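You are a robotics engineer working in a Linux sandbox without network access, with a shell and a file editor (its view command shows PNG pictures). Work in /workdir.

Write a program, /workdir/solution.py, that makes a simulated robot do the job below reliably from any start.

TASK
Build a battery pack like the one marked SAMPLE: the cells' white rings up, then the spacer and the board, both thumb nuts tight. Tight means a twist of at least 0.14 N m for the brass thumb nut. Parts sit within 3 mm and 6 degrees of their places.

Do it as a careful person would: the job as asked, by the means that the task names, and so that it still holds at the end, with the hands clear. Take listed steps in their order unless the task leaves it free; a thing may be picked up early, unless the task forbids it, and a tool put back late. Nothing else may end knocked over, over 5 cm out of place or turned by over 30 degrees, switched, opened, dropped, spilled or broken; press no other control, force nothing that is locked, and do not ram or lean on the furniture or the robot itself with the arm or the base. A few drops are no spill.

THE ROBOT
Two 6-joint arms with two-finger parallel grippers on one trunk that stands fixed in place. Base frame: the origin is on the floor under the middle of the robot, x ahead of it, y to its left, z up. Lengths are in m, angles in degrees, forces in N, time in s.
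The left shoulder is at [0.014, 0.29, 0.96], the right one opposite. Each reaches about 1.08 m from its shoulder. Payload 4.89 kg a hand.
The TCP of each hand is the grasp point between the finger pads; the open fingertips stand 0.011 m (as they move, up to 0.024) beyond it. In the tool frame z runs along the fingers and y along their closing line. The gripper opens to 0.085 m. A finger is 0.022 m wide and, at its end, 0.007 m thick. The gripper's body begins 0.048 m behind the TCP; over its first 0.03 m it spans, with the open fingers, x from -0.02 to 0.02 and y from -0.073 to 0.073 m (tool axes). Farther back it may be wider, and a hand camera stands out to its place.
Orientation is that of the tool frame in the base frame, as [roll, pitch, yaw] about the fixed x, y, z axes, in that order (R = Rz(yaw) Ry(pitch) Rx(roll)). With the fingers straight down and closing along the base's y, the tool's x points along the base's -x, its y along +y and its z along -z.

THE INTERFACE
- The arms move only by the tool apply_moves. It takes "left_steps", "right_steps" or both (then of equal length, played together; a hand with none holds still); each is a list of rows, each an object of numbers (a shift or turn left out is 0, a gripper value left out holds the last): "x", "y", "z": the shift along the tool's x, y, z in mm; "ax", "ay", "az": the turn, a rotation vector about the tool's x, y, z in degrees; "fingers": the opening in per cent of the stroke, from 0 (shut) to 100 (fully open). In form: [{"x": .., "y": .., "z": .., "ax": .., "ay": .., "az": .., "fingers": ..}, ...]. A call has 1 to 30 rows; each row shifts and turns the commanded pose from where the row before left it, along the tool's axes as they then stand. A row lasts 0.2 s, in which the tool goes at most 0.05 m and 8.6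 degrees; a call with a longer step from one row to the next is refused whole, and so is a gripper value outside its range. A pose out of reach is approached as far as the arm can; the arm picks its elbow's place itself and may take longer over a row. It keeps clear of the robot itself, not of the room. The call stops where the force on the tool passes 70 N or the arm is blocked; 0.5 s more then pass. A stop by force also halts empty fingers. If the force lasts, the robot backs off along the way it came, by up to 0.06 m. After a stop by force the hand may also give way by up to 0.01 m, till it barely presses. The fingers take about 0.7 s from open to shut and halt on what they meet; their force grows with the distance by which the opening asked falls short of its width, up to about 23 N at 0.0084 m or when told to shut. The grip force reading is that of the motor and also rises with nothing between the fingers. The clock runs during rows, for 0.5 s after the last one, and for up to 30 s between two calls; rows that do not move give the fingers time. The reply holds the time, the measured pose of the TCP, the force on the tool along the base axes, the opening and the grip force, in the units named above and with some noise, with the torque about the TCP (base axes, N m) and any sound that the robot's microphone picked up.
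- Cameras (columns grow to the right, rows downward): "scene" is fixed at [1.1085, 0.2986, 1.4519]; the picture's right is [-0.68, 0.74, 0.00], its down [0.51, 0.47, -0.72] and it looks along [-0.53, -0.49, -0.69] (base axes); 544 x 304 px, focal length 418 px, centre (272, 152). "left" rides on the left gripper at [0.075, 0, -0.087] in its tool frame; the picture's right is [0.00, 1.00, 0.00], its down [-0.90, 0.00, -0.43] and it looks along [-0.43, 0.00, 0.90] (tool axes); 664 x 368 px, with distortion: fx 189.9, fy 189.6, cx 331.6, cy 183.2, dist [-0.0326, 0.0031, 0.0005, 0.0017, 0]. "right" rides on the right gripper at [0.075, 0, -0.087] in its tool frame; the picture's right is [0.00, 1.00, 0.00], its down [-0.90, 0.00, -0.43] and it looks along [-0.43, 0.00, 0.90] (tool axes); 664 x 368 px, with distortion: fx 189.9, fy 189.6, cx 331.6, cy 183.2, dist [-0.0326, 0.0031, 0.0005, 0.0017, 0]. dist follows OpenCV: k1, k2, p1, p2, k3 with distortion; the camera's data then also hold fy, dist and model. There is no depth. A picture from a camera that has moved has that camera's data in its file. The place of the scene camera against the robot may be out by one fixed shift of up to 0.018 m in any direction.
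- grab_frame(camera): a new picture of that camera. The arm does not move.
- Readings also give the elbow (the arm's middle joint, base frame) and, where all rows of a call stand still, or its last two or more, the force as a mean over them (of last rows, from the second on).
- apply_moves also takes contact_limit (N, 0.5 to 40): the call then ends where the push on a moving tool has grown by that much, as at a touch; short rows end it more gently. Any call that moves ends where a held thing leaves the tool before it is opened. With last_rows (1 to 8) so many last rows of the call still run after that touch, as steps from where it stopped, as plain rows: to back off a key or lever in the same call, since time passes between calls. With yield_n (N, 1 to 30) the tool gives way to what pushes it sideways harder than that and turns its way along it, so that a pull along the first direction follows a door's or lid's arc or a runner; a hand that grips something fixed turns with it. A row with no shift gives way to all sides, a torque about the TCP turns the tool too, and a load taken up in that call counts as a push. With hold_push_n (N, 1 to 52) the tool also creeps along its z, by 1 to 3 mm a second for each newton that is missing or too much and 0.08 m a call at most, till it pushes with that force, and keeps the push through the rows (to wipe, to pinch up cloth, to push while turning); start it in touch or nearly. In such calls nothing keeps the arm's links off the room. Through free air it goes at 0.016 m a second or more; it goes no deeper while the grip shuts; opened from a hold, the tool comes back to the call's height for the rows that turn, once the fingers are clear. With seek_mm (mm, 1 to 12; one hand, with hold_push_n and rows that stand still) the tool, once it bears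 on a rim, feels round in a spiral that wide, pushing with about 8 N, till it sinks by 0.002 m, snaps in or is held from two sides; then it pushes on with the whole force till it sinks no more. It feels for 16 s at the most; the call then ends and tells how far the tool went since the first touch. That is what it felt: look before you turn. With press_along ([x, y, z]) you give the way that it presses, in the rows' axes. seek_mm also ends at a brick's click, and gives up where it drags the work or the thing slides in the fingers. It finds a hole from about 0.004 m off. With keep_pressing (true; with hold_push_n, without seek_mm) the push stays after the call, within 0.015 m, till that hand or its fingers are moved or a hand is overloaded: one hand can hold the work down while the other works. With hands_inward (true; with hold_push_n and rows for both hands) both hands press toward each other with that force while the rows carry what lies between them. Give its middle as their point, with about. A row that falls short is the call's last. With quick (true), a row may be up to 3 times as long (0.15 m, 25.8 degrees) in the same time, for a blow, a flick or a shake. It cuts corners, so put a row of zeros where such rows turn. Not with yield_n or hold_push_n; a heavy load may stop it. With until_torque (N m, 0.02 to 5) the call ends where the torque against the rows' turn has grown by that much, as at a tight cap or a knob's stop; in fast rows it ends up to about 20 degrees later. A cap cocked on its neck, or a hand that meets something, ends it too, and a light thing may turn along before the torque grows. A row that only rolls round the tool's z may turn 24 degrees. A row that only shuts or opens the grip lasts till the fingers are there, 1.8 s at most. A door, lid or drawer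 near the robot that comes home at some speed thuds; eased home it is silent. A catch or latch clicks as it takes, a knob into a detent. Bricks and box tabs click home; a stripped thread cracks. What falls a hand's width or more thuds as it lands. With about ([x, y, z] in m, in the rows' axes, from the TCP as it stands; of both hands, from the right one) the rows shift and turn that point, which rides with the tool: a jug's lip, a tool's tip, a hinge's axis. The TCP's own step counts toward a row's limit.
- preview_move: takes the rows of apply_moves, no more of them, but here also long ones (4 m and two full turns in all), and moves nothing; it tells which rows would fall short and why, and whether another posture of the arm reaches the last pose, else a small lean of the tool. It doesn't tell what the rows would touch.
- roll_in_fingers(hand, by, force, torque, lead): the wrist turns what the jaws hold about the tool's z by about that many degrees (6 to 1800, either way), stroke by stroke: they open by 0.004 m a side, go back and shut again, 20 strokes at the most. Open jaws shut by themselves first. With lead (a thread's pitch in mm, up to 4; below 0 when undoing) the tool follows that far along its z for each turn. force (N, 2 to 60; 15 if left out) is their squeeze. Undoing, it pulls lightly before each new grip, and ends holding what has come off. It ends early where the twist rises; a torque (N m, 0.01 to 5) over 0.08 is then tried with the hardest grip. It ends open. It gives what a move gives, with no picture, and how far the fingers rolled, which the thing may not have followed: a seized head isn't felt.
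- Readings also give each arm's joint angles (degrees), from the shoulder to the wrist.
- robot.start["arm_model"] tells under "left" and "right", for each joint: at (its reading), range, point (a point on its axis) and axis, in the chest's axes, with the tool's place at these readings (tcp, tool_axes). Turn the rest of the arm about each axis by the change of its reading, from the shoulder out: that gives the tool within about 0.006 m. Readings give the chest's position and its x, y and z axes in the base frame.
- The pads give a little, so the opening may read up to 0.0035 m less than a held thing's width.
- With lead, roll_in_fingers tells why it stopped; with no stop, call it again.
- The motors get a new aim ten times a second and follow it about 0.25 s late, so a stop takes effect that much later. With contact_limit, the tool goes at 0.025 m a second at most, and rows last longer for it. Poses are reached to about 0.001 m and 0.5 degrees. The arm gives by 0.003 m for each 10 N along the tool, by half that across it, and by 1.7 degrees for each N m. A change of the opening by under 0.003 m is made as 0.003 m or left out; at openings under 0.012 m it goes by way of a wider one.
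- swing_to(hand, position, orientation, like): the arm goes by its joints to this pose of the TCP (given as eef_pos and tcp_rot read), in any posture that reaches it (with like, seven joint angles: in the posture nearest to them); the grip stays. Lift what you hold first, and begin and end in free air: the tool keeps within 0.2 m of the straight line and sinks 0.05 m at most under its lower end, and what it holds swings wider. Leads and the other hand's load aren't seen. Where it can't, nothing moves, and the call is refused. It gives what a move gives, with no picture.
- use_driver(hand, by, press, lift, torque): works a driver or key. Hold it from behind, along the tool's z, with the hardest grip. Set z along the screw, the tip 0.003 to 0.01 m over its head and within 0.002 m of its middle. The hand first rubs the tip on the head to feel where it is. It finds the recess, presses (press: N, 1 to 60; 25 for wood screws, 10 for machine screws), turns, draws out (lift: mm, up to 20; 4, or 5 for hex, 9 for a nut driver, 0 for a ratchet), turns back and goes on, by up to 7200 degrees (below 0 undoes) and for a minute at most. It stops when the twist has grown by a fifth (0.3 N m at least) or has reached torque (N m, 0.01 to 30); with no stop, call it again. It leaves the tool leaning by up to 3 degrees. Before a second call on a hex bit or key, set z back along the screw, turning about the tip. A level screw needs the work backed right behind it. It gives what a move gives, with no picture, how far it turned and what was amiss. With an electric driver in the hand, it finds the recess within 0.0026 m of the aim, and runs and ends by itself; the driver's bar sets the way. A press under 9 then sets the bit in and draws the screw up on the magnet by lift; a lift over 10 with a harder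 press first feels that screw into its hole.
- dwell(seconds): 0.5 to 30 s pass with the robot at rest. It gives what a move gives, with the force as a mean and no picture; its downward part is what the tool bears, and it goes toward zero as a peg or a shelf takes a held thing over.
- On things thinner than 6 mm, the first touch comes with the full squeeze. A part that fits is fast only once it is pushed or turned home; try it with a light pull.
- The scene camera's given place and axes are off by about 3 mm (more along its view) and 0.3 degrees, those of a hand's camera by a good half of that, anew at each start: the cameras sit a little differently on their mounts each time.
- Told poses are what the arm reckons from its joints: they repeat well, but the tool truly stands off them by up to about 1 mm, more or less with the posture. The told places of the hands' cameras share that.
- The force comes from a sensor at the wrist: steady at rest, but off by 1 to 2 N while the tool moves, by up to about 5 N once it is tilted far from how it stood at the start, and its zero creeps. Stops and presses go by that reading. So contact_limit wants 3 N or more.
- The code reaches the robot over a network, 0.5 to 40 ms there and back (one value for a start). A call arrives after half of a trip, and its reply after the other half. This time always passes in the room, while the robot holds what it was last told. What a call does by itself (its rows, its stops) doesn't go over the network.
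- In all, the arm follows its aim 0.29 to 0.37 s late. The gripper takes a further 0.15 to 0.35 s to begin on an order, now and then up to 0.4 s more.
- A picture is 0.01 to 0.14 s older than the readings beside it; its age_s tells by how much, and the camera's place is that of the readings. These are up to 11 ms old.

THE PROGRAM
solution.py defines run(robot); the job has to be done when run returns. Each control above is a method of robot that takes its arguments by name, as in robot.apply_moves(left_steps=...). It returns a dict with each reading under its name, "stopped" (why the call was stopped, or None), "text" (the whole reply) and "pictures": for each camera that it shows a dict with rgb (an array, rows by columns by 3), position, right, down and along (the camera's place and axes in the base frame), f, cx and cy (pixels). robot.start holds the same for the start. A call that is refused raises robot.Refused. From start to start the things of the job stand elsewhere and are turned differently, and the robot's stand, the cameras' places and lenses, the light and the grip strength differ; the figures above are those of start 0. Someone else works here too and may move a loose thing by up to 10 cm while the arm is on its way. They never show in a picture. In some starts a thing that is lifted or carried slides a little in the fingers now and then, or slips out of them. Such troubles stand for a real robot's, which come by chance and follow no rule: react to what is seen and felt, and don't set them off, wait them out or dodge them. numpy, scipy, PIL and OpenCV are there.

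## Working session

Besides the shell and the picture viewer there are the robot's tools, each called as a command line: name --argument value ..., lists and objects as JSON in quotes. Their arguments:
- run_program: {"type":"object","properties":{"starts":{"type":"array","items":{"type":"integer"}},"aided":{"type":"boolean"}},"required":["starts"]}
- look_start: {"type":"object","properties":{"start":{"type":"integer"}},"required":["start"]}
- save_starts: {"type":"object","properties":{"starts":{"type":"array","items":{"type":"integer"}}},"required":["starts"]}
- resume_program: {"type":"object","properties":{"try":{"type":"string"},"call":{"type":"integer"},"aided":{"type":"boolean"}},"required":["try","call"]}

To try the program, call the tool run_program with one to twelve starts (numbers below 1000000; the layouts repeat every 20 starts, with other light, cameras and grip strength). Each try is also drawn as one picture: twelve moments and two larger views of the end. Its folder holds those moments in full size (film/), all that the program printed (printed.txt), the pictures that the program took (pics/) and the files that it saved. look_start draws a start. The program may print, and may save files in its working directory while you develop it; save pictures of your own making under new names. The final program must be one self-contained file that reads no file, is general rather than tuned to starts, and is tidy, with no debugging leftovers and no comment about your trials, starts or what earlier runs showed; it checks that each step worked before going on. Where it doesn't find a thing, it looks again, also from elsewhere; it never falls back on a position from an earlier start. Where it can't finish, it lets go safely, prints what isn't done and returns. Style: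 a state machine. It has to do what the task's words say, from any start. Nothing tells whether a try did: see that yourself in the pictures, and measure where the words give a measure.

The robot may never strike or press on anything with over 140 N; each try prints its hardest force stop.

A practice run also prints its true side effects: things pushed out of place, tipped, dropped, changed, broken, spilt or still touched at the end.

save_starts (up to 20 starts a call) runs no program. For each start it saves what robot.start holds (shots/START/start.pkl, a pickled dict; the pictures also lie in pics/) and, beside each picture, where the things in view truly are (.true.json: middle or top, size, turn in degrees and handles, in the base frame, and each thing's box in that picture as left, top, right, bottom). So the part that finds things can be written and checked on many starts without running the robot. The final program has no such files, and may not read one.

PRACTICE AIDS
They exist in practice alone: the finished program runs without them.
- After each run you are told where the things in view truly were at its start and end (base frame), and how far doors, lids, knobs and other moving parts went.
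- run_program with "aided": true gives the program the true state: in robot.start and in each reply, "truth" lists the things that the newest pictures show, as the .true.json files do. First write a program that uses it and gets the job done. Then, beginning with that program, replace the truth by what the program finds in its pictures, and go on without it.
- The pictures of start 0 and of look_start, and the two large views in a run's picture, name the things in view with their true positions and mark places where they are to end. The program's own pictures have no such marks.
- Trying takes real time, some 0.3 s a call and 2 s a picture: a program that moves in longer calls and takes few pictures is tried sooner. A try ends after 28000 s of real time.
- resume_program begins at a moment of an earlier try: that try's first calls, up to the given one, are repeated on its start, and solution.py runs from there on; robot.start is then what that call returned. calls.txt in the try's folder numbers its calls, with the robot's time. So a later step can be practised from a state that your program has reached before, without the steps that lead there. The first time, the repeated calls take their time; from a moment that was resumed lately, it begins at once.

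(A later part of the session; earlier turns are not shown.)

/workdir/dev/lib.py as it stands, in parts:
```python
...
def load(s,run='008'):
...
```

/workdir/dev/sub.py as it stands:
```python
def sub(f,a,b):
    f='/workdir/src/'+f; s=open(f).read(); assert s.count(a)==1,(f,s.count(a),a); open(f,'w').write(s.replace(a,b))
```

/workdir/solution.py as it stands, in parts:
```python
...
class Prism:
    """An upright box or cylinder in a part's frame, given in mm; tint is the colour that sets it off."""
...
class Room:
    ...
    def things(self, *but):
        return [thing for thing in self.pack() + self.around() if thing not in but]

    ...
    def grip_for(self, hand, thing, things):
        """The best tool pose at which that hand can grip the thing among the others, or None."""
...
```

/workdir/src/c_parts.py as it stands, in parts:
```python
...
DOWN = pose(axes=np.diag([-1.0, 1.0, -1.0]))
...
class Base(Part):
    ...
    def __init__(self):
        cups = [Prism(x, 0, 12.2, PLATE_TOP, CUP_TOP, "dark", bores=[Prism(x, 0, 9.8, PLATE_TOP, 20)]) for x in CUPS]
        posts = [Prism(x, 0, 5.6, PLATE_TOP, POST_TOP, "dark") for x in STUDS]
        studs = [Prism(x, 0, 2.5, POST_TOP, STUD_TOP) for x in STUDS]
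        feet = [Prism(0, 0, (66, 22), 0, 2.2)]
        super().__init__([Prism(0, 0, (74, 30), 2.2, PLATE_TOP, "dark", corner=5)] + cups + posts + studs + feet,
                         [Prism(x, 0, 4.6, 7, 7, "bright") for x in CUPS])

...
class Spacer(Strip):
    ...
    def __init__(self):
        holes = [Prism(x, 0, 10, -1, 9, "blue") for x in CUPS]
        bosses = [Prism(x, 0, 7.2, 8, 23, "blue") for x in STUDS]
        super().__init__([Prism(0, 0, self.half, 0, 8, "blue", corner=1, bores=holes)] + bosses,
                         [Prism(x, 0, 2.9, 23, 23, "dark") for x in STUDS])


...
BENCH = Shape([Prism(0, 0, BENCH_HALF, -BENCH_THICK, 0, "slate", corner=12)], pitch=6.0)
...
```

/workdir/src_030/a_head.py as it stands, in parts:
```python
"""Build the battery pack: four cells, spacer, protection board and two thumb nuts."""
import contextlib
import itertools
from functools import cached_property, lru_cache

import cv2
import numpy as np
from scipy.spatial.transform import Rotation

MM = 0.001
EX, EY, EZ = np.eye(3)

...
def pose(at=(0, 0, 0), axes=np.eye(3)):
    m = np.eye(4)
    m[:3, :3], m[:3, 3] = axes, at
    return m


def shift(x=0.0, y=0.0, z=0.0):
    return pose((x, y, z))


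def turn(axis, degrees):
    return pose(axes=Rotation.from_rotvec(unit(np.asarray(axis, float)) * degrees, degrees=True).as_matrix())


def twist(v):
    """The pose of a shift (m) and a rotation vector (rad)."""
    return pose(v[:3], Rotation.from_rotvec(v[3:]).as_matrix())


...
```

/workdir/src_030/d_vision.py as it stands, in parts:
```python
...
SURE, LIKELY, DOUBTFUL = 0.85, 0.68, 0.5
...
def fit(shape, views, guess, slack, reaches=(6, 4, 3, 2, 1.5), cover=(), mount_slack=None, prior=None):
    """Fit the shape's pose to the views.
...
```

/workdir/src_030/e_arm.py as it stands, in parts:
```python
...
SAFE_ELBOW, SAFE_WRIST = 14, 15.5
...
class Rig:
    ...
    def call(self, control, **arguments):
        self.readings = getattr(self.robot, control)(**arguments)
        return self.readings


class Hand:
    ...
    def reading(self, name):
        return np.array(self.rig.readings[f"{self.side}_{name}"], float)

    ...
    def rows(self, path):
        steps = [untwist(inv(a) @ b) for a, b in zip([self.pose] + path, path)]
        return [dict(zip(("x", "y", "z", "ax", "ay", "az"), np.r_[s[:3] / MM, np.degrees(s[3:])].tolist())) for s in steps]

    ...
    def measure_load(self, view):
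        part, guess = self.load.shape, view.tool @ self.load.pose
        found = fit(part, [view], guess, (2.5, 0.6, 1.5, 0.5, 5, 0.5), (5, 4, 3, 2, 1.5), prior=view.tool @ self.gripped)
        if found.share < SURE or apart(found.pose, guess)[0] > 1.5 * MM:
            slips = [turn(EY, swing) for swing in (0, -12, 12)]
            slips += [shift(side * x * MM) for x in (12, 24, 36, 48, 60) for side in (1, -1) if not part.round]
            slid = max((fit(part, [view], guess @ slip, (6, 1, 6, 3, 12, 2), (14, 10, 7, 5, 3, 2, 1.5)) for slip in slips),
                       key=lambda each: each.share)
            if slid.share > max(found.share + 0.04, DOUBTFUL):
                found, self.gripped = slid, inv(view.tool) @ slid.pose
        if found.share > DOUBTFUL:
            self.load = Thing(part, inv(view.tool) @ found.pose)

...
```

```bash
cd /workdir && for f in runs/02[4-9]_*/log.txt runs/030_*/log.txt; do grep -q "Setback in seat_part: the .* has left" $f && { echo "#### $f"; grep -B3 -A14 "Setback in seat_part: the .* has left" $f | grep -E "== |look|Setback|search (nut|spacer)|base True" | cut -c1-170 | head -12; }; done 2>&1 | head -120
```

```text
#### runs/026_start203/log.txt
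  look #67 right [4, 51, 68, 119, 91, -85] spacer held [-1.2, -0.1, 25.0] rpy [-179.9, 1.1, 179.8] d [0.5, -0.1, -0.2, 0.1, -0.8, 0.2]
== seat_part t=567.0 cpu=49 mem=159 call=357
!! Setback in seat_part: the spacer has left the right hand
== recover t=568.5 cpu=49 mem=159 call=358
== survey t=571.6 cpu=49 mem=159 call=361
  look #68 left [13, 26, 82, 117, 92, 12]
  look #69 right [10, 24, 84, 118, 92, 10]
  base True [775.5, -25.1, 746.2] rpy [-0.0, -0.0, 89.2] d [0.9, 2.7, -0.8, -0.0, -0.0, -0.3] share 1.00/272
  search spacer views [68, 69] [([822, -228, 747], 0.97)]
  search nut views [68, 69] [([617, 118, 744], 1.0), ([680, 318, 744], 1.0), ([642, -234, 757], 0.68), ([641, -269, 757], 0.67), ([641, -252, 757], 0.63), ([642, -215, 75
== fetch_part t=584.1 cpu=59 mem=167 call=369
  look #70 right [9, 42, 73, 115, 90, -80]
#### runs/026_start214/log.txt
  look #69 left [22, 41, 87, 127, 90, 6] nut held [-0.4, 0.0, 22.3] rpy [-180.0, 0.5, 180.0] d [0.1, 0.0, -1.0, 0.0, -0.2, 0.0]
== seat_part t=560.4 cpu=35 mem=143 call=357
!! Setback in seat_part: the nut has left the left hand
== recover t=562.0 cpu=35 mem=143 call=358
== survey t=565.1 cpu=35 mem=143 call=361
  look #70 left [14, 20, 89, 119, 92, 14]
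  look #71 right [10, 18, 92, 120, 92, 10]
  base True [748.7, -18.9, 748.0] rpy [0.0, -0.0, 89.5] d [-0.5, -0.4, 0.6, 0.0, -0.0, -0.6] share 1.00/218
  search nut views [70, 71] [([693, 73, 755], 0.96), ([597, -266, 759], 0.7), ([596, -284, 759], 0.68), ([595, -239, 758], 0.64), ([597, -218, 758], 0.62)]
== fetch_part t=573.7 cpu=41 mem=170 call=368
  look #72 left [29, 46, 65, 111, 90, 20]
  look #73 left [12, 42, 72, 114, 90, 2]
#### runs/027_start230/log.txt
  look #57 right [14, 48, 73, 121, 90, 37] spacer held [0.1, -0.0, 25.5] rpy [180.0, -0.8, -0.3] d [-0.4, 0.0, -0.7, -0.0, 0.8, 0.3]
== seat_part t=485.6 cpu=44 mem=171 call=288
!! Setback in seat_part: the spacer has left the right hand
== recover t=487.3 cpu=44 mem=171 call=289
== survey t=490.7 cpu=44 mem=171 call=292
  look #58 left [5, 9, 104, 123, 91, 5]
  look #59 right [21, 18, 92, 119, 93, 21]
  base True [677.1, 71.4, 746.1] rpy [-0.0, -0.0, 90.2] d [-0.0, 0.5, -1.2, -0.0, -0.0, -0.0] share 1.00/272
  search spacer views [58, 59] [([755, -108, 748], 0.96)]
  search nut views [58, 59] [([567, 149, 753], 1.0), ([524, -57, 747], 1.0), ([545, -165, 758], 0.72), ([545, -117, 758], 0.71), ([545, -184, 758], 0.65), ([545, -138, 75
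== fetch_part t=502.6 cpu=54 mem=189 call=300
  look #60 right [8, 43, 70, 113, 90, 32]
#### runs/027_start231/log.txt
  look #74 right [27, 45, 78, 123, 90, 12] nut held [0.2, 0.0, 23.2] rpy [-180.0, 1.6, -180.0] d [0.1, 0.0, 0.0, 0.0, -1.5, 0.0]
== seat_part t=632.9 cpu=62 mem=185 call=375
!! Setback in seat_part: the nut has left the right hand
== recover t=634.5 cpu=63 mem=185 call=376
== survey t=637.9 cpu=63 mem=185 call=379
  look #75 left [11, 12, 101, 122, 93, 19]
  look #76 right [15, 19, 90, 120, 91, 7]
  base True [712.6, 43.9, 746.3] rpy [0.0, -0.0, 97.7] d [0.5, -0.0, -1.0, 0.0, -0.0, -0.1] share 1.00/217
  search nut views [75, 76] [([622, 96, 754], 1.0), ([654, 6, 754], 1.0), ([942, 626, 751], 0.81), ([602, -244, 759], 0.67), ([593, -179, 758], 0.67), ([595, -198, 758], 
== fetch_part t=650.3 cpu=70 mem=192 call=387
  look #77 right [36, 48, 62, 109, 90, 21]
  look #78 right [19, 43, 70, 113, 90, 4]
#### runs/028_start241/log.txt
  look #57 right [3, 39, 91, 130, 90, -82] spacer held [-0.6, -0.1, 24.1] rpy [-179.9, 0.4, 179.9] d [0.3, -0.1, -0.0, 0.1, -0.9, 0.1]
== seat_part t=499.4 cpu=47 mem=170 call=294
!! Setback in seat_part: the spacer has left the right hand
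== recover t=500.9 cpu=47 mem=170 call=295
== survey t=503.8 cpu=47 mem=170 call=298
  look #58 left [15, 14, 97, 121, 93, 16]
  look #59 right [12, 13, 98, 121, 92, 11]
  base True [685.5, -19.2, 748.6] rpy [-0.0, -0.0, 91.4] d [0.1, 0.1, 1.1, -0.0, -0.0, 0.2] share 1.00/272
  search spacer views [58, 59] [([721, -254, 749], 0.96)]
  search nut views [58, 59] [([624, 32, 754], 1.0), ([512, 178, 746], 1.0), ([556, -213, 759], 0.68), ([558, -277, 759], 0.65), ([557, -232, 759], 0.65), ([605, 94, 760],
== fetch_part t=515.7 cpu=59 mem=185 call=306
  look #60 right [8, 30, 94, 123, 90, -76]
#### runs/028_start242/log.txt
  look #75 right [1, 31, 105, 136, 90, 60] nut held [-0.3, -0.2, 22.8] rpy [180.0, 2.4, 180.0] d [0.2, -0.2, -0.1, -0.0, -2.8, -0.0]
== seat_part t=654.8 cpu=79 mem=192 call=394
!! Setback in seat_part: the nut has left the right hand
== recover t=656.9 cpu=79 mem=192 call=395
== survey t=659.9 cpu=79 mem=192 call=398
  look #76 left [19, 24, 83, 116, 94, 22]
  look #77 right [4, 18, 93, 120, 90, 1]
  base True [742.9, -83.8, 747.5] rpy [0.0, -0.0, 92.8] d [-0.2, 0.2, 0.3, 0.0, -0.0, 0.1] share 1.00/215
  search nut views [76, 77] [([606, -8, 754], 1.0), ([681, -191, 754], 1.0), ([620, -306, 759], 0.74), ([619, -279, 758], 0.69), ([622, -345, 759], 0.64), ([622, -327, 75
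== fetch_part t=671.5 cpu=86 mem=195 call=406
  look #78 right [22, 34, 86, 120, 90, 7]
  look #79 right [3, 37, 81, 118, 90, -12]
#### runs/030_start247/log.txt
  look #70 right [32, 33, 103, 136, 90, 17] nut held [-0.9, -0.1, 23.6] rpy [-180.0, 0.2, -180.0] d [0.9, -0.1, -0.7, 0.0, -0.2, 0.0]
== seat_part t=575.0 cpu=55 mem=171 call=375
!! Setback in seat_part: the nut has left the right hand
== recover t=576.8 cpu=55 mem=171 call=376
== survey t=579.6 cpu=55 mem=171 call=379
  look #71 left [24, 21, 88, 118, 94, 24]
  look #72 right [1, 7, 106, 123, 90, 1]
  base True [678.7, -128.4, 747.4] rpy [0.0, -0.0, 90.0] d [0.1, 0.9, 0.9, 0.0, -0.0, 0.3] share 1.00/214
  search nut views [71, 72] [([543, -56, 753], 1.0), ([691, 223, 745], 0.96), ([545, -353, 758], 0.65), ([545, -370, 758], 0.64), ([547, -318, 758], 0.62)]
== fetch_part t=591.4 cpu=63 mem=191 call=387
  look #73 right [37, 32, 90, 122, 90, 22]
  look #74 right [17, 28, 96, 124, 90, 2]
#### runs/030_start248/log.txt
  look #64 right [31, 34, 100, 134, 90, 16] nut held [-0.1, -0.2, 22.8] rpy [-180.0, 1.4, -180.0] d [0.2, -0.2, -0.1, 0.0, -1.5, 0.0]
== seat_part t=559.3 cpu=52 mem=171 call=333
!! Setback in seat_part: the nut has left the right hand
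== recover t=560.8 cpu=52 mem=171 call=334
== survey t=564.0 cpu=52 mem=171 call=337
  look #65 left [12, 6, 107, 122, 93, 17]
  look #66 right [16, 13, 99, 122, 92, 11]
  base True [616.7, 22.0, 748.6] rpy [-0.0, -0.0, 109.9] d [0.3, 0.0, 1.4, -0.0, -0.0, 0.0] share 1.00/209
  search nut views [65, 66] [([522, 68, 753], 1.0), ([543, -9, 753], 1.0), ([534, -178, 758], 0.67), ([536, -198, 758], 0.66), ([539, -242, 758], 0.66), ([549, 232, 759],
== fetch_part t=576.0 cpu=61 mem=190 call=345
  look #67 right [40, 36, 82, 119, 90, 26]
  look #68 right [21, 31, 92, 122, 90, 6]
```

```bash
cd /workdir && for f in src/*.py; do awk -v f=$f 'length>120{print f":"NR": "$0}' $f; done
```

```text
src/c_parts.py:139:         super().__init__([Prism(0, 0, self.radius, -self.end, sleeve, "orange"), Prism(0, 0, self.radius, sleeve, self.end)],
src/c_parts.py:186:         super().__init__([Prism(0, 0, self.width / 2, *self.wheel, "brass"), Prism(0, 0, 6, -6, self.wheel[0], "brass")],
src/c_parts.py:211:         spots = np.vstack([np.c_[ring * radius, np.full(len(ring), self.wheel[1])] for radius in np.linspace(4.5, 8, 4)])
src/d_vision.py:216:     fits = [fit(BENCH, views, guess @ shift(y=y * MM), (10, 10, 10, 0.1, 0.1, 3), (8, 6, 4, 3, 2)) for y in range(-60, 61, 20)]
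src/e_arm.py:38:         return min(np.degrees(np.minimum(joints - self.limits[:, 0], self.limits[:, 1] - joints)).min(), bend - SAFE_WRIST)
src/e_arm.py:92:         return pose(self.reading("eef_pos"), Rotation.from_euler("xyz", self.reading("tcp_rot"), degrees=True).as_matrix())
src/e_arm.py:120:         return [twist(np.r_[s[:3], np.radians(s[3:6])]) @ turn(EZ, s[6]) @ DOWN for s in np.linspace(a, b, count + 1)[1:]]
src/e_arm.py:134:             stopped = self.rig.call("apply_moves", **{self.side + "_steps": rows[first:first + 30]}, **options)["stopped"]
src/e_arm.py:153:         return [dict(zip(("x", "y", "z", "ax", "ay", "az"), np.r_[s[:3] / MM, np.degrees(s[3:])].tolist())) for s in steps]
src/e_arm.py:230:         found = fit(part, [view], guess, (2.5, 0.6, 1.5, 0.5, 5, 0.5), (5, 4, 3, 2, 1.5), prior=view.tool @ self.gripped)
src/e_arm.py:234:             slid = max((fit(part, [view], guess @ slip, (6, 1, 6, 3, 12, 2), (14, 10, 7, 5, 3, 2, 1.5)) for slip in slips),
src/g_job.py:81:             if found.share > LIKELY and (room.sample is None or np.linalg.norm(found.pose[:3, 3] - room.sample.at) < 0.11):
src/g_job.py:180:         return any(self.room.grip_for(hand, thing, self.room.things(thing, *ignored)) is not None for hand in self.hands)
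```

```bash
cd /workdir && cp -r src src_031a && python3 - <<'E'
exec(open('/workdir/dev/sub.py').read())
sub('c_parts.py','''        super().__init__([Prism(0, 0, self.radius, -self.end, sleeve, "orange"), Prism(0, 0, self.radius, sleeve, self.end)],
''','''        super().__init__([Prism(0, 0, self.radius, -self.end, sleeve, "orange"),
                          Prism(0, 0, self.radius, sleeve, self.end)],
''')
sub('c_parts.py','''        super().__init__([Prism(0, 0, self.width / 2, *self.wheel, "brass"), Prism(0, 0, 6, -6, self.wheel[0], "brass")],
''','''        super().__init__([Prism(0, 0, self.width / 2, *self.wheel, "brass"),
                          Prism(0, 0, 6, -6, self.wheel[0], "brass")],
''')
sub('c_parts.py','''        spots = np.vstack([np.c_[ring * radius, np.full(len(ring), self.wheel[1])] for radius in np.linspace(4.5, 8, 4)])
''','''        heights = np.full(len(ring), self.wheel[1])
        spots = np.vstack([np.c_[ring * radius, heights] for radius in np.linspace(4.5, 8, 4)])
''')
sub('d_vision.py','''    fits = [fit(BENCH, views, guess @ shift(y=y * MM), (10, 10, 10, 0.1, 0.1, 3), (8, 6, 4, 3, 2)) for y in range(-60, 61, 20)]
''','''    fits = [fit(BENCH, views, guess @ shift(y=y * MM), (10, 10, 10, 0.1, 0.1, 3), (8, 6, 4, 3, 2))
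            for y in range(-60, 61, 20)]
''')
sub('e_arm.py','''        return min(np.degrees(np.minimum(joints - self.limits[:, 0], self.limits[:, 1] - joints)).min(), bend - SAFE_WRIST)
''','''        to_limits = np.minimum(joints - self.limits[:, 0], self.limits[:, 1] - joints)
        return min(np.degrees(to_limits).min(), bend - SAFE_WRIST)
''')
sub('e_arm.py','''        return pose(self.reading("eef_pos"), Rotation.from_euler("xyz", self.reading("tcp_rot"), degrees=True).as_matrix())
''','''        rotation = Rotation.from_euler("xyz", self.reading("tcp_rot"), degrees=True)
        return pose(self.reading("eef_pos"), rotation.as_matrix())
''')
sub('e_arm.py','''        return [twist(np.r_[s[:3], np.radians(s[3:6])]) @ turn(EZ, s[6]) @ DOWN for s in np.linspace(a, b, count + 1)[1:]]
''','''        return [twist(np.r_[s[:3], np.radians(s[3:6])]) @ turn(EZ, s[6]) @ DOWN
                for s in np.linspace(a, b, count + 1)[1:]]
''')
sub('e_arm.py','''            stopped = self.rig.call("apply_moves", **{self.side + "_steps": rows[first:first + 30]}, **options)["stopped"]
''','''            steps = {self.side + "_steps": rows[first:first + 30]}
            stopped = self.rig.call("apply_moves", **steps, **options)["stopped"]
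''')
sub('e_arm.py','''        return [dict(zip(("x", "y", "z", "ax", "ay", "az"), np.r_[s[:3] / MM, np.degrees(s[3:])].tolist())) for s in steps]
''','''        names = ("x", "y", "z", "ax", "ay", "az")
        return [dict(zip(names, np.r_[step[:3] / MM, np.degrees(step[3:])].tolist())) for step in steps]
''')
sub('e_arm.py','''        part, guess = self.load.shape, view.tool @ self.load.pose
        found = fit(part, [view], guess, (2.5, 0.6, 1.5, 0.5, 5, 0.5), (5, 4, 3, 2, 1.5), prior=view.tool @ self.gripped)
''','''        """Fit the load where it was gripped or, if it does not show there, where it may have slid to."""
        part, guess, prior = self.load.shape, view.tool @ self.load.pose, view.tool @ self.gripped
        found = fit(part, [view], guess, (2.5, 0.6, 1.5, 0.5, 5, 0.5), (5, 4, 3, 2, 1.5), prior=prior)
''')
sub('e_arm.py','''            slid = max((fit(part, [view], guess @ slip, (6, 1, 6, 3, 12, 2), (14, 10, 7, 5, 3, 2, 1.5)) for slip in slips),
                       key=lambda each: each.share)
''','''            fits = [fit(part, [view], guess @ slip, (6, 1, 6, 3, 12, 2), (14, 10, 7, 5, 3, 2, 1.5)) for slip in slips]
            slid = max(fits, key=lambda each: each.share)
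''')
sub('g_job.py','''            if found.share > LIKELY and (room.sample is None or np.linalg.norm(found.pose[:3, 3] - room.sample.at) < 0.11):
''','''            plausible = room.sample is None or np.linalg.norm(found.pose[:3, 3] - room.sample.at) < 0.11
            if found.share > LIKELY and plausible:
''')
sub('g_job.py','''        return any(self.room.grip_for(hand, thing, self.room.things(thing, *ignored)) is not None for hand in self.hands)
''','''        others = self.room.things(thing, *ignored)
        return any(self.room.grip_for(hand, thing, others) is not None for hand in self.hands)
''')
sub('a_head.py','''"""Build the battery pack: four cells, spacer, protection board and two thumb nuts."""
''','''"""Build the battery pack: four cells, spacer, protection board and two thumb nuts.

Parts are found by their colours and measured by fitting their shapes to the hand cameras' pictures.
The states, which are methods of Job, follow each other like this:

    find_work_board -> survey -> calibrate -> survey -> decide
    decide -> choose_site | set_base | fetch_part | pass_cell | seat_part | put_back | tighten_nut -> decide
    decide -> inspect -> end
    a setback in any state -> recover -> survey; too many of them -> give_up -> end
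"""
''')
E
dev/build.sh '[a-g]' && awk 'length>120' solution.py | wc -l && grep -n -i -E "open\(|pickle|truth|trial|debug|start [0-9]|TODO" solution.py; cp solution.py final_031.py
```

```text
built 1827
0
```

run_program --starts '[2000,2001,2002,2003,2004,2005,2006,2007,2008,2009,2010,2011]'

```text
start 2000: the program ran to its end; ended at 1397 s after 604 calls; force stops 0; side effects: none; picture: runs/031_start2000/film.png
truly, at the start (base frame, m): pack base middle [0.861, -0.157, 0.788], turned -21.0 degrees; pack cell middle [0.709, 0.138, 0.761], turned 88.0 degrees; pack cell middle [0.707, 0.088, 0.761], turned 88.0 degrees; pack cell middle [0.706, 0.038, 0.761], turned 88.0 degrees; pack cell middle [0.704, -0.012, 0.761], turned 88.0 degrees; cell spacer middle [0.652, -0.359, 0.769], turned 73.0 degrees; protection board middle [0.728, -0.315, 0.762], turned -92.0 degrees; brass thumb nut middle [0.701, -0.064, 0.754], turned 43.0 degrees; brass thumb nut middle [0.654, -0.168, 0.754], turned -63.0 degrees; pack work board middle [0.735, -0.125, 0.749], turned -92.0 degrees; sample battery pack middle [0.817, 0.072, 0.79], turned -92.0 degrees
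truly, at the end (base frame, m): pack base middle [0.748, -0.122, 0.79], turned -109.0 degrees; pack cell middle [0.736, -0.156, 0.786], turned -101.0 degrees; pack cell middle [0.744, -0.134, 0.786], turned -117.0 degrees; pack cell middle [0.752, -0.111, 0.786], turned -117.0 degrees; pack cell middle [0.76, -0.088, 0.786], turned -102.0 degrees; cell spacer middle [0.748, -0.122, 0.807], turned 71.0 degrees; protection board middle [0.748, -0.122, 0.823], turned -109.0 degrees; brass thumb nut middle [0.768, -0.063, 0.826], turned -86.0 degrees; brass thumb nut middle [0.728, -0.181, 0.826], turned 147.0 degrees; sample battery pack middle [0.817, 0.072, 0.79], turned -92.0 degrees; blue work t-shirt middle [1.001, -0.627, 0.784], its own corners (two of the hem, then the upper outer ends) [[0.992, -0.533, 0.743], [1.02, -0.638, 0.742], [0.871, -0.546, 0.752], [1.06, -0.558, 0.741]], the middle of its top edge [0.968, -0.737, 0.745], 12% lying open
Setback in seat_part: the spacer has left the right hand
The pack is built and both nuts are tight.

start 2001: the program ran to its end; ended at 1250 s after 576 calls; force stops 0; side effects: none; picture: runs/031_start2001/film.png
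truly, at the start (base frame, m): pack base middle [0.802, -0.023, 0.787], turned -126.0 degrees; pack cell middle [0.619, 0.249, 0.761], turned 91.0 degrees; pack cell middle [0.62, 0.199, 0.761], turned 91.0 degrees; pack cell middle [0.621, 0.149, 0.761], turned 91.0 degrees; pack cell middle [0.622, 0.099, 0.761], turned 91.0 degrees; cell spacer middle [0.721, -0.254, 0.759], turned -95.0 degrees; protection board middle [0.664, -0.201, 0.762], turned -89.0 degrees; brass thumb nut middle [0.623, 0.032, 0.754], turned 138.0 degrees; brass thumb nut middle [0.512, 0.178, 0.746], turned 116.0 degrees; sample battery pack middle [0.73, 0.19, 0.79], turned -89.0 degrees; pack work board middle [0.66, -0.011, 0.749], turned -89.0 degrees
truly, at the end (base frame, m): pack base middle [0.69, -0.02, 0.79], turned -91.0 degrees; pack cell middle [0.69, -0.056, 0.786], turned -82.0 degrees; pack cell middle [0.69, -0.032, 0.786], turned -98.0 degrees; pack cell middle [0.69, -0.008, 0.786], turned -98.0 degrees; pack cell middle [0.691, 0.016, 0.786], turned -83.0 degrees; cell spacer middle [0.69, -0.02, 0.807], turned -90.0 degrees; protection board middle [0.69, -0.02, 0.823], turned -90.0 degrees; brass thumb nut middle [0.689, -0.082, 0.826], turned -28.0 degrees; brass thumb nut middle [0.691, 0.042, 0.826], turned -19.0 degrees; sample battery pack middle [0.73, 0.19, 0.79], turned -89.0 degrees; blue work t-shirt middle [0.901, -0.527, 0.784], its own corners (two of the hem, then the upper outer ends) [[0.892, -0.433, 0.743], [0.92, -0.538, 0.742], [0.771, -0.446, 0.752], [0.96, -0.458, 0.741]], the middle of its top edge [0.868, -0.637, 0.745], 12% lying open
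The pack is built and both nuts are tight.

start 2002: the program ran to its end; ended at 1476 s after 671 calls; force stops 0; side effects: none; picture: runs/031_start2002/film.png
truly, at the start (base frame, m): pack base middle [0.783, -0.09, 0.79], turned 79.0 degrees; pack cell middle [0.668, 0.184, 0.761], turned 93.0 degrees; pack cell middle [0.671, 0.134, 0.761], turned 93.0 degrees; pack cell middle [0.673, 0.084, 0.761], turned 93.0 degrees; pack cell middle [0.675, 0.034, 0.761], turned 93.0 degrees; cell spacer middle [0.66, -0.268, 0.769], turned -87.0 degrees; protection board middle [0.725, -0.265, 0.762], turned -87.0 degrees; brass thumb nut middle [0.606, -0.007, 0.754], turned 124.0 degrees; brass thumb nut middle [0.616, -0.333, 0.754], turned 129.0 degrees; sample battery pack middle [0.781, 0.128, 0.79], turned -87.0 degrees; pack work board middle [0.716, -0.075, 0.749], turned -87.0 degrees
truly, at the end (base frame, m): pack base middle [0.747, -0.083, 0.79], turned 90.0 degrees; pack cell middle [0.746, -0.119, 0.786], turned -82.0 degrees; pack cell middle [0.747, -0.095, 0.786], turned -102.0 degrees; pack cell middle [0.747, -0.071, 0.786], turned -102.0 degrees; pack cell middle [0.747, -0.047, 0.786], turned -83.0 degrees; cell spacer middle [0.747, -0.084, 0.807], turned -90.0 degrees; protection board middle [0.746, -0.084, 0.823], turned -90.0 degrees; brass thumb nut middle [0.747, -0.021, 0.826], turned -42.0 degrees; brass thumb nut middle [0.746, -0.145, 0.826], turned -59.0 degrees; sample battery pack middle [0.781, 0.128, 0.79], turned -87.0 degrees; blue work t-shirt middle [0.951, -0.576, 0.784], its own corners (two of the hem, then the upper outer ends) [[0.943, -0.483, 0.743], [0.97, -0.587, 0.742], [0.822, -0.496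, 0.752], [1.01, -0.507, 0.741]], the middle of its top edge [0.919, -0.686, 0.745], 12% lying open
Setback in fetch_part: the nut has left the left hand
The pack is built and both nuts are tight.

start 2003: the program ran to its end; ended at 1312 s after 630 calls; force stops 0; side effects: none; picture: runs/031_start2003/film.png
truly, at the start (base frame, m): pack base middle [0.879, -0.016, 0.788], turned 123.0 degrees; pack cell middle [0.718, 0.243, 0.761], turned 90.0 degrees; pack cell middle [0.718, 0.193, 0.761], turned 90.0 degrees; pack cell middle [0.718, 0.143, 0.761], turned 90.0 degrees; pack cell middle [0.718, 0.093, 0.761], turned 90.0 degrees; cell spacer middle [0.681, -0.238, 0.768], turned 75.0 degrees; protection board middle [0.753, -0.208, 0.762], turned -90.0 degrees; brass thumb nut middle [0.68, 0.317, 0.746], turned 34.0 degrees; brass thumb nut middle [0.617, 0.118, 0.746], turned 109.0 degrees; pack work board middle [0.753, -0.018, 0.749], turned -90.0 degrees
truly, at the end (base frame, m): pack base middle [0.78, -0.029, 0.79], turned 88.0 degrees; pack cell middle [0.779, -0.064, 0.786], turned -83.0 degrees; pack cell middle [0.78, -0.04, 0.786], turned -101.0 degrees; pack cell middle [0.781, -0.016, 0.786], turned -101.0 degrees; pack cell middle [0.782, 0.008, 0.786], turned -84.0 degrees; cell spacer middle [0.781, -0.028, 0.807], turned 88.0 degrees; protection board middle [0.78, -0.029, 0.823], turned -91.0 degrees; brass thumb nut middle [0.782, 0.033, 0.826], turned -114.0 degrees; brass thumb nut middle [0.778, -0.09, 0.826], turned -72.0 degrees; sample battery pack middle [0.828, 0.182, 0.79], turned -90.0 degrees; blue work t-shirt middle [1.001, -0.527, 0.784], its own corners (two of the hem, then the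 upper outer ends) [[0.992, -0.433, 0.743], [1.02, -0.538, 0.742], [0.871, -0.446, 0.752], [1.06, -0.458, 0.741]], the middle of its top edge [0.968, -0.637, 0.745], 12% lying open
Setback in fetch_part: the left hand has missed the nut
The pack is built and both nuts are tight.

start 2004: the program ran to its end; ended at 1392 s after 626 calls; force stops 0; side effects: none; picture: runs/031_start2004/film.png
truly, at the start (base frame, m): pack base middle [0.782, -0.002, 0.788], turned 102.0 degrees; pack cell middle [0.618, 0.293, 0.761], turned 90.0 degrees; pack cell middle [0.618, 0.243, 0.761], turned 90.0 degrees; pack cell middle [0.618, 0.193, 0.761], turned 90.0 degrees; pack cell middle [0.618, 0.143, 0.761], turned 90.0 degrees; cell spacer middle [0.617, -0.009, 0.759], turned 33.0 degrees; protection board middle [0.653, -0.158, 0.762], turned -90.0 degrees; brass thumb nut middle [0.732, 0.122, 0.754], turned 153.0 degrees; brass thumb nut middle [0.511, 0.008, 0.746], turned 128.0 degrees; sample battery pack middle [0.728, 0.232, 0.79], turned -90.0 degrees; pack work board middle [0.653, 0.032, 0.749], turned -90.0 degrees
truly, at the end (base frame, m): pack base middle [0.738, -0.024, 0.79], turned 89.0 degrees; pack cell middle [0.737, -0.06, 0.786], turned -82.0 degrees; pack cell middle [0.738, -0.036, 0.786], turned -99.0 degrees; pack cell middle [0.738, -0.012, 0.786], turned -98.0 degrees; pack cell middle [0.739, 0.012, 0.786], turned -84.0 degrees; cell spacer middle [0.738, -0.024, 0.807], turned 89.0 degrees; protection board middle [0.737, -0.023, 0.823], turned -91.0 degrees; brass thumb nut middle [0.739, 0.038, 0.826], turned 36.0 degrees; brass thumb nut middle [0.736, -0.086, 0.826], turned -72.0 degrees; sample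 battery pack middle [0.728, 0.232, 0.79], turned -90.0 degrees; blue work t-shirt middle [0.901, -0.477, 0.784], its own corners (two of the hem, then the upper outer ends) [[0.892, -0.383, 0.743], [0.92, -0.488, 0.742], [0.771, -0.396, 0.752], [0.96, -0.408, 0.741]], the middle of its top edge [0.868, -0.587, 0.745], 12% lying open
Setback in fetch_part: the left hand has missed the nut
The pack is built and both nuts are tight.

start 2005: the program ran to its end; ended at 1437 s after 612 calls; force stops 0; side effects: none; picture: runs/031_start2005/film.png
truly, at the start (base frame, m): pack base middle [0.592, -0.009, 0.79], turned 12.0 degrees; pack cell middle [0.568, 0.243, 0.761], turned 90.0 degrees; pack cell middle [0.568, 0.193, 0.761], turned 90.0 degrees; pack cell middle [0.568, 0.143, 0.761], turned 90.0 degrees; pack cell middle [0.568, 0.093, 0.761], turned 90.0 degrees; cell spacer middle [0.689, -0.237, 0.759], turned 128.0 degrees; protection board middle [0.603, -0.208, 0.762], turned -90.0 degrees; brass thumb nut middle [0.567, 0.325, 0.746], turned 113.0 degrees; brass thumb nut middle [0.458, -0.094, 0.746], turned -46.0 degrees; sample battery pack middle [0.678, 0.182, 0.79], turned -90.0 degrees; pack work board middle [0.603, -0.018, 0.749], turned -90.0 degrees; blue work t-shirt middle [0.851, -0.527, 0.784], its own corners (two of the hem, then the upper outer ends) [[0.842, -0.433, 0.743], [0.87, -0.538, 0.742], [0.721, -0.446, 0.752], [0.91, -0.458, 0.741]], the middle of its top edge [0.818, -0.637, 0.745], 12% lying open
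truly, at the end (base frame, m): pack base middle [0.635, -0.027, 0.79], turned 90.0 degrees; pack cell middle [0.634, -0.063, 0.786], turned -82.0 degrees; pack cell middle [0.635, -0.039, 0.786], turned -100.0 degrees; pack cell middle [0.635, -0.015, 0.786], turned -99.0 degrees; pack cell middle [0.635, 0.009, 0.786], turned -84.0 degrees; cell spacer middle [0.634, -0.027, 0.807], turned 90.0 degrees; protection board middle [0.635, -0.026, 0.823], turned -90.0 degrees; brass thumb nut middle [0.635, 0.035, 0.826], turned -34.0 degrees; brass thumb nut middle [0.634, -0.089, 0.826], turned 134.0 degrees; sample battery pack middle [0.678, 0.182, 0.79], turned -90.0 degrees; blue work t-shirt middle [0.851, -0.527, 0.784], its own corners (two of the hem, then the upper outer ends) [[0.842, -0.433, 0.743], [0.87, -0.538, 0.742], [0.721, -0.446, 0.752], [0.91, -0.458, 0.741]], the middle of its top edge [0.818, -0.637, 0.745], 12% lying open
The pack is built and both nuts are tight.

start 2006: the program ran to its end; ended at 1479 s after 646 calls; force stops 0; side effects: none; picture: runs/031_start2006/film.png
truly, at the start (base frame, m): pack base middle [0.726, -0.077, 0.787], turned 167.0 degrees; pack cell middle [0.548, 0.18, 0.761], turned 89.0 degrees; pack cell middle [0.548, 0.13, 0.761], turned 90.0 degrees; pack cell middle [0.548, 0.08, 0.761], turned 90.0 degrees; pack cell middle [0.547, 0.03, 0.761], turned 89.0 degrees; cell spacer middle [0.692, -0.251, 0.759], turned 54.0 degrees; protection board middle [0.579, -0.271, 0.762], turned -91.0 degrees; brass thumb nut middle [0.526, 0.285, 0.746], turned 58.0 degrees; brass thumb nut middle [0.495, -0.136, 0.754], turned -12.0 degrees; sample battery pack middle [0.658, 0.118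, 0.79], turned -91.0 degrees; pack work board middle [0.581, -0.081, 0.749], turned -91.0 degrees; blue work t-shirt middle [0.851, -0.576, 0.784], its own corners (two of the hem, then the upper outer ends) [[0.843, -0.483, 0.743], [0.87, -0.587, 0.742], [0.722, -0.496, 0.752], [0.91, -0.507, 0.741]], the middle of its top edge [0.819, -0.686, 0.745], 12% lying open
truly, at the end (base frame, m): pack base middle [0.609, -0.092, 0.79], turned 88.0 degrees; pack cell middle [0.607, -0.129, 0.786], turned -83.0 degrees; pack cell middle [0.608, -0.105, 0.786], turned -102.0 degrees; pack cell middle [0.609, -0.081, 0.786], turned -99.0 degrees; pack cell middle [0.61, -0.057, 0.786], turned -83.0 degrees; cell spacer middle [0.609, -0.093, 0.807], turned 88.0 degrees; protection board middle [0.609, -0.093, 0.823], turned -91.0 degrees; brass thumb nut middle [0.611, -0.03, 0.826], turned -48.0 degrees; brass thumb nut middle [0.607, -0.154, 0.826], turned -168.0 degrees; sample battery pack middle [0.658, 0.118, 0.79], turned -91.0 degrees; blue work t-shirt middle [0.851, -0.576, 0.784], its own corners (two of the hem, then the upper outer ends) [[0.843, -0.483, 0.743], [0.87, -0.587, 0.742], [0.722, -0.496, 0.752], [0.91, -0.507, 0.741]], the middle of its top edge [0.819, -0.686, 0.745], 12% lying open; pack work board middle [0.581, -0.082, 0.749], turned -91.0 degrees
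Setback in fetch_part: the nut has left the right hand
The pack is built and both nuts are tight.

start 2007: the program ran to its end; ended at 1252 s after 545 calls; force stops 0; side effects: none; picture: runs/031_start2007/film.png
truly, at the start (base frame, m): pack base middle [0.765, -0.137, 0.788], turned 1.0 degrees; pack cell middle [0.618, 0.144, 0.761], turned 90.0 degrees; pack cell middle [0.618, 0.094, 0.761], turned 90.0 degrees; pack cell middle [0.618, 0.044, 0.761], turned 90.0 degrees; pack cell middle [0.618, -0.006, 0.761], turned 90.0 degrees; cell spacer middle [0.724, -0.294, 0.759], turned -77.0 degrees; protection board middle [0.653, -0.308, 0.762], turned -90.0 degrees; brass thumb nut middle [0.691, 0.223, 0.746], turned -160.0 degrees; brass thumb nut middle [0.504, 0.011, 0.746], turned -17.0 degrees; sample battery pack middle [0.728, 0.082, 0.79], turned -90.0 degrees; pack work board middle [0.653, -0.118, 0.749], turned -90.0 degrees
truly, at the end (base frame, m): pack base middle [0.68, -0.127, 0.79], turned 89.0 degrees; pack cell middle [0.68, -0.163, 0.786], turned -81.0 degrees; pack cell middle [0.68, -0.139, 0.786], turned -105.0 degrees; pack cell middle [0.681, -0.115, 0.786], turned -103.0 degrees; pack cell middle [0.681, -0.091, 0.786], turned -84.0 degrees; cell spacer middle [0.68, -0.127, 0.807], turned -91.0 degrees; protection board middle [0.681, -0.127, 0.823], turned -91.0 degrees; brass thumb nut middle [0.682, -0.065, 0.826], turned 86.0 degrees; brass thumb nut middle [0.679, -0.189, 0.826], turned -175.0 degrees; sample battery pack middle [0.728, 0.082, 0.79], turned -90.0 degrees; blue work t-shirt middle [0.901, -0.626, 0.784], its own corners (two of the hem, then the upper outer ends) [[0.893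, -0.533, 0.743], [0.92, -0.637, 0.742], [0.772, -0.546, 0.752], [0.96, -0.557, 0.741]], the middle of its top edge [0.869, -0.736, 0.745], 12% lying open
The pack is built and both nuts are tight.

start 2008: the program ran to its end; ended at 1266 s after 575 calls; force stops 0; side effects: none; picture: runs/031_start2008/film.png
truly, at the start (base frame, m): pack base middle [0.617, 0.022, 0.79], turned -70.0 degrees; pack cell middle [0.561, 0.289, 0.761], turned 95.0 degrees; pack cell middle [0.566, 0.239, 0.761], turned 96.0 degrees; pack cell middle [0.571, 0.189, 0.761], turned 96.0 degrees; pack cell middle [0.575, 0.139, 0.761], turned 95.0 degrees; cell spacer middle [0.708, -0.216, 0.759], turned 97.0 degrees; protection board middle [0.639, -0.157, 0.762], turned -85.0 degrees; brass thumb nut middle [0.521, 0.07, 0.754], turned -111.0 degrees; brass thumb nut middle [0.522, 0.016, 0.754], turned -95.0 degrees; sample battery pack middle [0.676, 0.238, 0.79], turned -85.0 degrees; pack work board middle [0.621, 0.032, 0.749], turned -85.0 degrees; blue work t-shirt middle [0.851, -0.477, 0.784], its own corners (two of the hem, then the upper outer ends) [[0.842, -0.383, 0.743], [0.87, -0.488, 0.742], [0.721, -0.396, 0.752], [0.91, -0.408, 0.741]], the middle of its top edge [0.818, -0.587, 0.745], 12% lying open
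truly, at the end (base frame, m): pack base middle [0.651, 0.025, 0.79], turned -84.0 degrees; pack cell middle [0.655, -0.011, 0.786], turned -75.0 degrees; pack cell middle [0.652, 0.013, 0.786], turned -93.0 degrees; pack cell middle [0.65, 0.037, 0.786], turned -92.0 degrees; pack cell middle [0.648, 0.061, 0.786], turned -77.0 degrees; cell spacer middle [0.651, 0.025, 0.807], turned 95.0 degrees; protection board middle [0.651, 0.025, 0.823], turned -85.0 degrees; brass thumb nut middle [0.645, 0.087, 0.826], turned 95.0 degrees; brass thumb nut middle [0.658, -0.036, 0.826], turned 80.0 degrees; sample battery pack middle [0.676, 0.238, 0.79], turned -85.0 degrees; blue work t-shirt middle [0.851, -0.477, 0.784], its own corners (two of the hem, then the upper outer ends) [[0.842, -0.383, 0.743], [0.87, -0.488, 0.742], [0.721, -0.396, 0.752], [0.91, -0.408, 0.741]], the middle of its top edge [0.818, -0.587, 0.745], 12% lying open
The pack is built and both nuts are tight.

start 2009: the program ran to its end; ended at 1316 s after 613 calls; force stops 0; side effects: none; picture: runs/031_start2009/film.png
truly, at the start (base frame, m): pack base middle [0.716, -0.064, 0.79], turned -110.0 degrees; pack cell middle [0.675, 0.191, 0.761], turned 88.0 degrees; pack cell middle [0.674, 0.141, 0.761], turned 88.0 degrees; pack cell middle [0.673, 0.091, 0.761], turned 88.0 degrees; pack cell middle [0.671, 0.041, 0.761], turned 88.0 degrees; cell spacer middle [0.632, -0.259, 0.769], turned -92.0 degrees; protection board middle [0.697, -0.261, 0.762], turned -92.0 degrees; brass thumb nut middle [0.576, 0.06, 0.75], turned -94.0 degrees; brass thumb nut middle [0.588, -0.321, 0.754], turned 121.0 degrees; sample battery pack middle [0.784, 0.126, 0.79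], turned -92.0 degrees; pack work board middle [0.703, -0.071, 0.749], turned -92.0 degrees
truly, at the end (base frame, m): pack base middle [0.719, -0.065, 0.79], turned -112.0 degrees; pack cell middle [0.706, -0.098, 0.786], turned -102.0 degrees; pack cell middle [0.715, -0.076, 0.786], turned -120.0 degrees; pack cell middle [0.724, -0.054, 0.786], turned -122.0 degrees; pack cell middle [0.732, -0.031, 0.786], turned -105.0 degrees; cell spacer middle [0.719, -0.065, 0.807], turned -111.0 degrees; protection board middle [0.719, -0.065, 0.823], turned -111.0 degrees; brass thumb nut middle [0.742, -0.007, 0.826], turned 17.0 degrees; brass thumb nut middle [0.696, -0.123, 0.826], turned -53.0 degrees; sample battery pack middle [0.784, 0.126, 0.79], turned -92.0 degrees; blue work t-shirt middle [0.951, -0.576, 0.784], its own corners (two of the hem, then the upper outer ends) [[0.943, -0.483, 0.743], [0.97, -0.587, 0.742], [0.822, -0.496, 0.752], [1.01, -0.507, 0.741]], the middle of its top edge [0.919, -0.686, 0.745], 12% lying open
Setback in fetch_part: the right hand has missed the nut
The pack is built and both nuts are tight.

start 2010: the program ran to its end; ended at 1612 s after 644 calls; force stops 0; side effects: none; picture: runs/031_start2010/film.png
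truly, at the start (base frame, m): pack base middle [0.732, 0.068, 0.789], turned -5.0 degrees; pack cell middle [0.618, 0.343, 0.761], turned 90.0 degrees; pack cell middle [0.618, 0.293, 0.761], turned 90.0 degrees; pack cell middle [0.618, 0.243, 0.761], turned 90.0 degrees; pack cell middle [0.618, 0.193, 0.761], turned 90.0 degrees; cell spacer middle [0.756, -0.109, 0.759], turned -23.0 degrees; protection board middle [0.653, -0.108, 0.762], turned -90.0 degrees; brass thumb nut middle [0.567, 0.149, 0.754], turned -72.0 degrees; brass thumb nut middle [0.524, -0.058, 0.748], turned 92.0 degrees; sample battery pack middle [0.728, 0.282, 0.79], turned -90.0 degrees; pack work board middle [0.653, 0.082, 0.749], turned -90.0 degrees
truly, at the end (base frame, m): pack base middle [0.675, 0.075, 0.79], turned -86.0 degrees; pack cell middle [0.678, 0.04, 0.786], turned -82.0 degrees; pack cell middle [0.676, 0.064, 0.786], turned -94.0 degrees; pack cell middle [0.674, 0.087, 0.786], turned -95.0 degrees; pack cell middle [0.673, 0.111, 0.786], turned -78.0 degrees; cell spacer middle [0.676, 0.075, 0.807], turned -86.0 degrees; protection board middle [0.675, 0.075, 0.823], turned -86.0 degrees; brass thumb nut middle [0.671, 0.137, 0.826], turned 143.0 degrees; brass thumb nut middle [0.68, 0.013, 0.826], turned -101.0 degrees; sample battery pack middle [0.728, 0.282, 0.79], turned -90.0 degrees; blue work t-shirt middle [0.901, -0.427, 0.784], its own corners (two of the hem, then the upper outer ends) [[0.892, -0.333, 0.743], [0.92, -0.438, 0.742], [0.771, -0.346, 0.752], [0.96, -0.358, 0.741]], the middle of its top edge [0.868, -0.537, 0.745], 12% lying open; pack work board middle [0.653, 0.082, 0.749], turned -90.0 degrees
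The pack is built and both nuts are tight.

start 2011: the program ran to its end; ended at 1287 s after 555 calls; force stops 0; side effects: none; picture: runs/031_start2011/film.png
truly, at the start (base frame, m): pack base middle [0.557, 0.013, 0.79], turned -69.0 degrees; pack cell middle [0.602, 0.287, 0.761], turned 98.0 degrees; pack cell middle [0.61, 0.238, 0.761], turned 98.0 degrees; pack cell middle [0.616, 0.188, 0.761], turned 98.0 degrees; pack cell middle [0.623, 0.139, 0.761], turned 98.0 degrees; cell spacer middle [0.789, -0.053, 0.759], turned -164.0 degrees; protection board middle [0.699, -0.155, 0.762], turned -82.0 degrees; brass thumb nut middle [0.622, 0.096, 0.754], turned 159.0 degrees; brass thumb nut middle [0.649, 0.031, 0.754], turned 118.0 degrees; sample battery pack middle [0.72, 0.241, 0.79], turned -82.0 degrees; pack work board middle [0.673, 0.033, 0.749], turned -82.0 degrees
truly, at the end (base frame, m): pack base middle [0.716, 0.043, 0.79], turned -83.0 degrees; pack cell middle [0.72, 0.007, 0.786], turned -75.0 degrees; pack cell middle [0.717, 0.031, 0.786], turned -91.0 degrees; pack cell middle [0.715, 0.054, 0.786], turned -91.0 degrees; pack cell middle [0.712, 0.078, 0.786], turned -74.0 degrees; cell spacer middle [0.716, 0.042, 0.807], turned -83.0 degrees; protection board middle [0.717, 0.042, 0.823], turned -83.0 degrees; brass thumb nut middle [0.709, 0.104, 0.826], turned 132.0 degrees; brass thumb nut middle [0.723, -0.019, 0.826], turned -9.0 degrees; sample battery pack middle [0.72, 0.241, 0.79], turned -82.0 degrees; blue work t-shirt middle [0.901, -0.476, 0.784], its own corners (two of the hem, then the upper outer ends) [[0.893, -0.383, 0.743], [0.92, -0.487, 0.742], [0.772, -0.396, 0.752],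 [0.96, -0.407, 0.741]], the middle of its top edge [0.869, -0.586, 0.745], 12% lying open; pack work board middle [0.673, 0.033, 0.749], turned -82.0 degrees
The pack is built and both nuts are tight.
```

```bash
cd /workdir && cmp solution.py final_031.py && echo same && ls runs/031_start2010 runs/031_start2010/film | head -40 && tail -45 runs/031_start2010/calls.txt | cut -c1-220
```

```text
same
runs/031_start2010:
calls.txt
film
film.png
pics
printed.txt
solution.py

runs/031_start2010/film:
00_0s.png
01_39s.png
02_100s.png
03_146s.png
04_208s.png
05_329s.png
06_453s.png
07_690s.png
08_885s.png
09_1070s.png
10_1377s.png
11_1612s.png
600 1535.1 s apply_moves
601 1536.0 s apply_moves
602 1537.0 s apply_moves
603 1538.5 s apply_moves
604 1540.7 s apply_moves
605 1542.0 s apply_moves
606 1543.2 s apply_moves
607 1546.2 s apply_moves
608 1547.7 s apply_moves
609 1549.0 s apply_moves
610 1553.6 s apply_moves
611 1554.7 s apply_moves
612 1554.8 s grab_frame
613 1558.0 s apply_moves
614 1561.3 s apply_moves
615 1562.5 s apply_moves
616 1562.5 s grab_frame
617 1567.1 s apply_moves
618 1570.8 s apply_moves
619 1572.3 s apply_moves
620 1575.1 s apply_moves
621 1576.2 s apply_moves
622 1576.2 s grab_frame
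623 1577.4 s apply_moves
624 1578.3 s apply_moves
625 1579.3 s apply_moves
626 1580.2 s apply_moves
627 1581.1 s apply_moves
628 1582.7 s apply_moves
629 1585.4 s apply_moves
630 1586.9 s apply_moves
631 1587.8 s apply_moves
632 1589.2 s apply_moves
633 1590.3 s apply_moves
634 1593.1 s apply_moves
635 1594.6 s apply_moves
636 1595.9 s apply_moves
637 1600.1 s apply_moves
638 1601.2 s apply_moves
639 1601.3 s grab_frame
640 1604.7 s apply_moves
641 1607.7 s apply_moves
642 1608.8 s apply_moves
643 1608.9 s grab_frame
644 1612.2 s apply_moves
```

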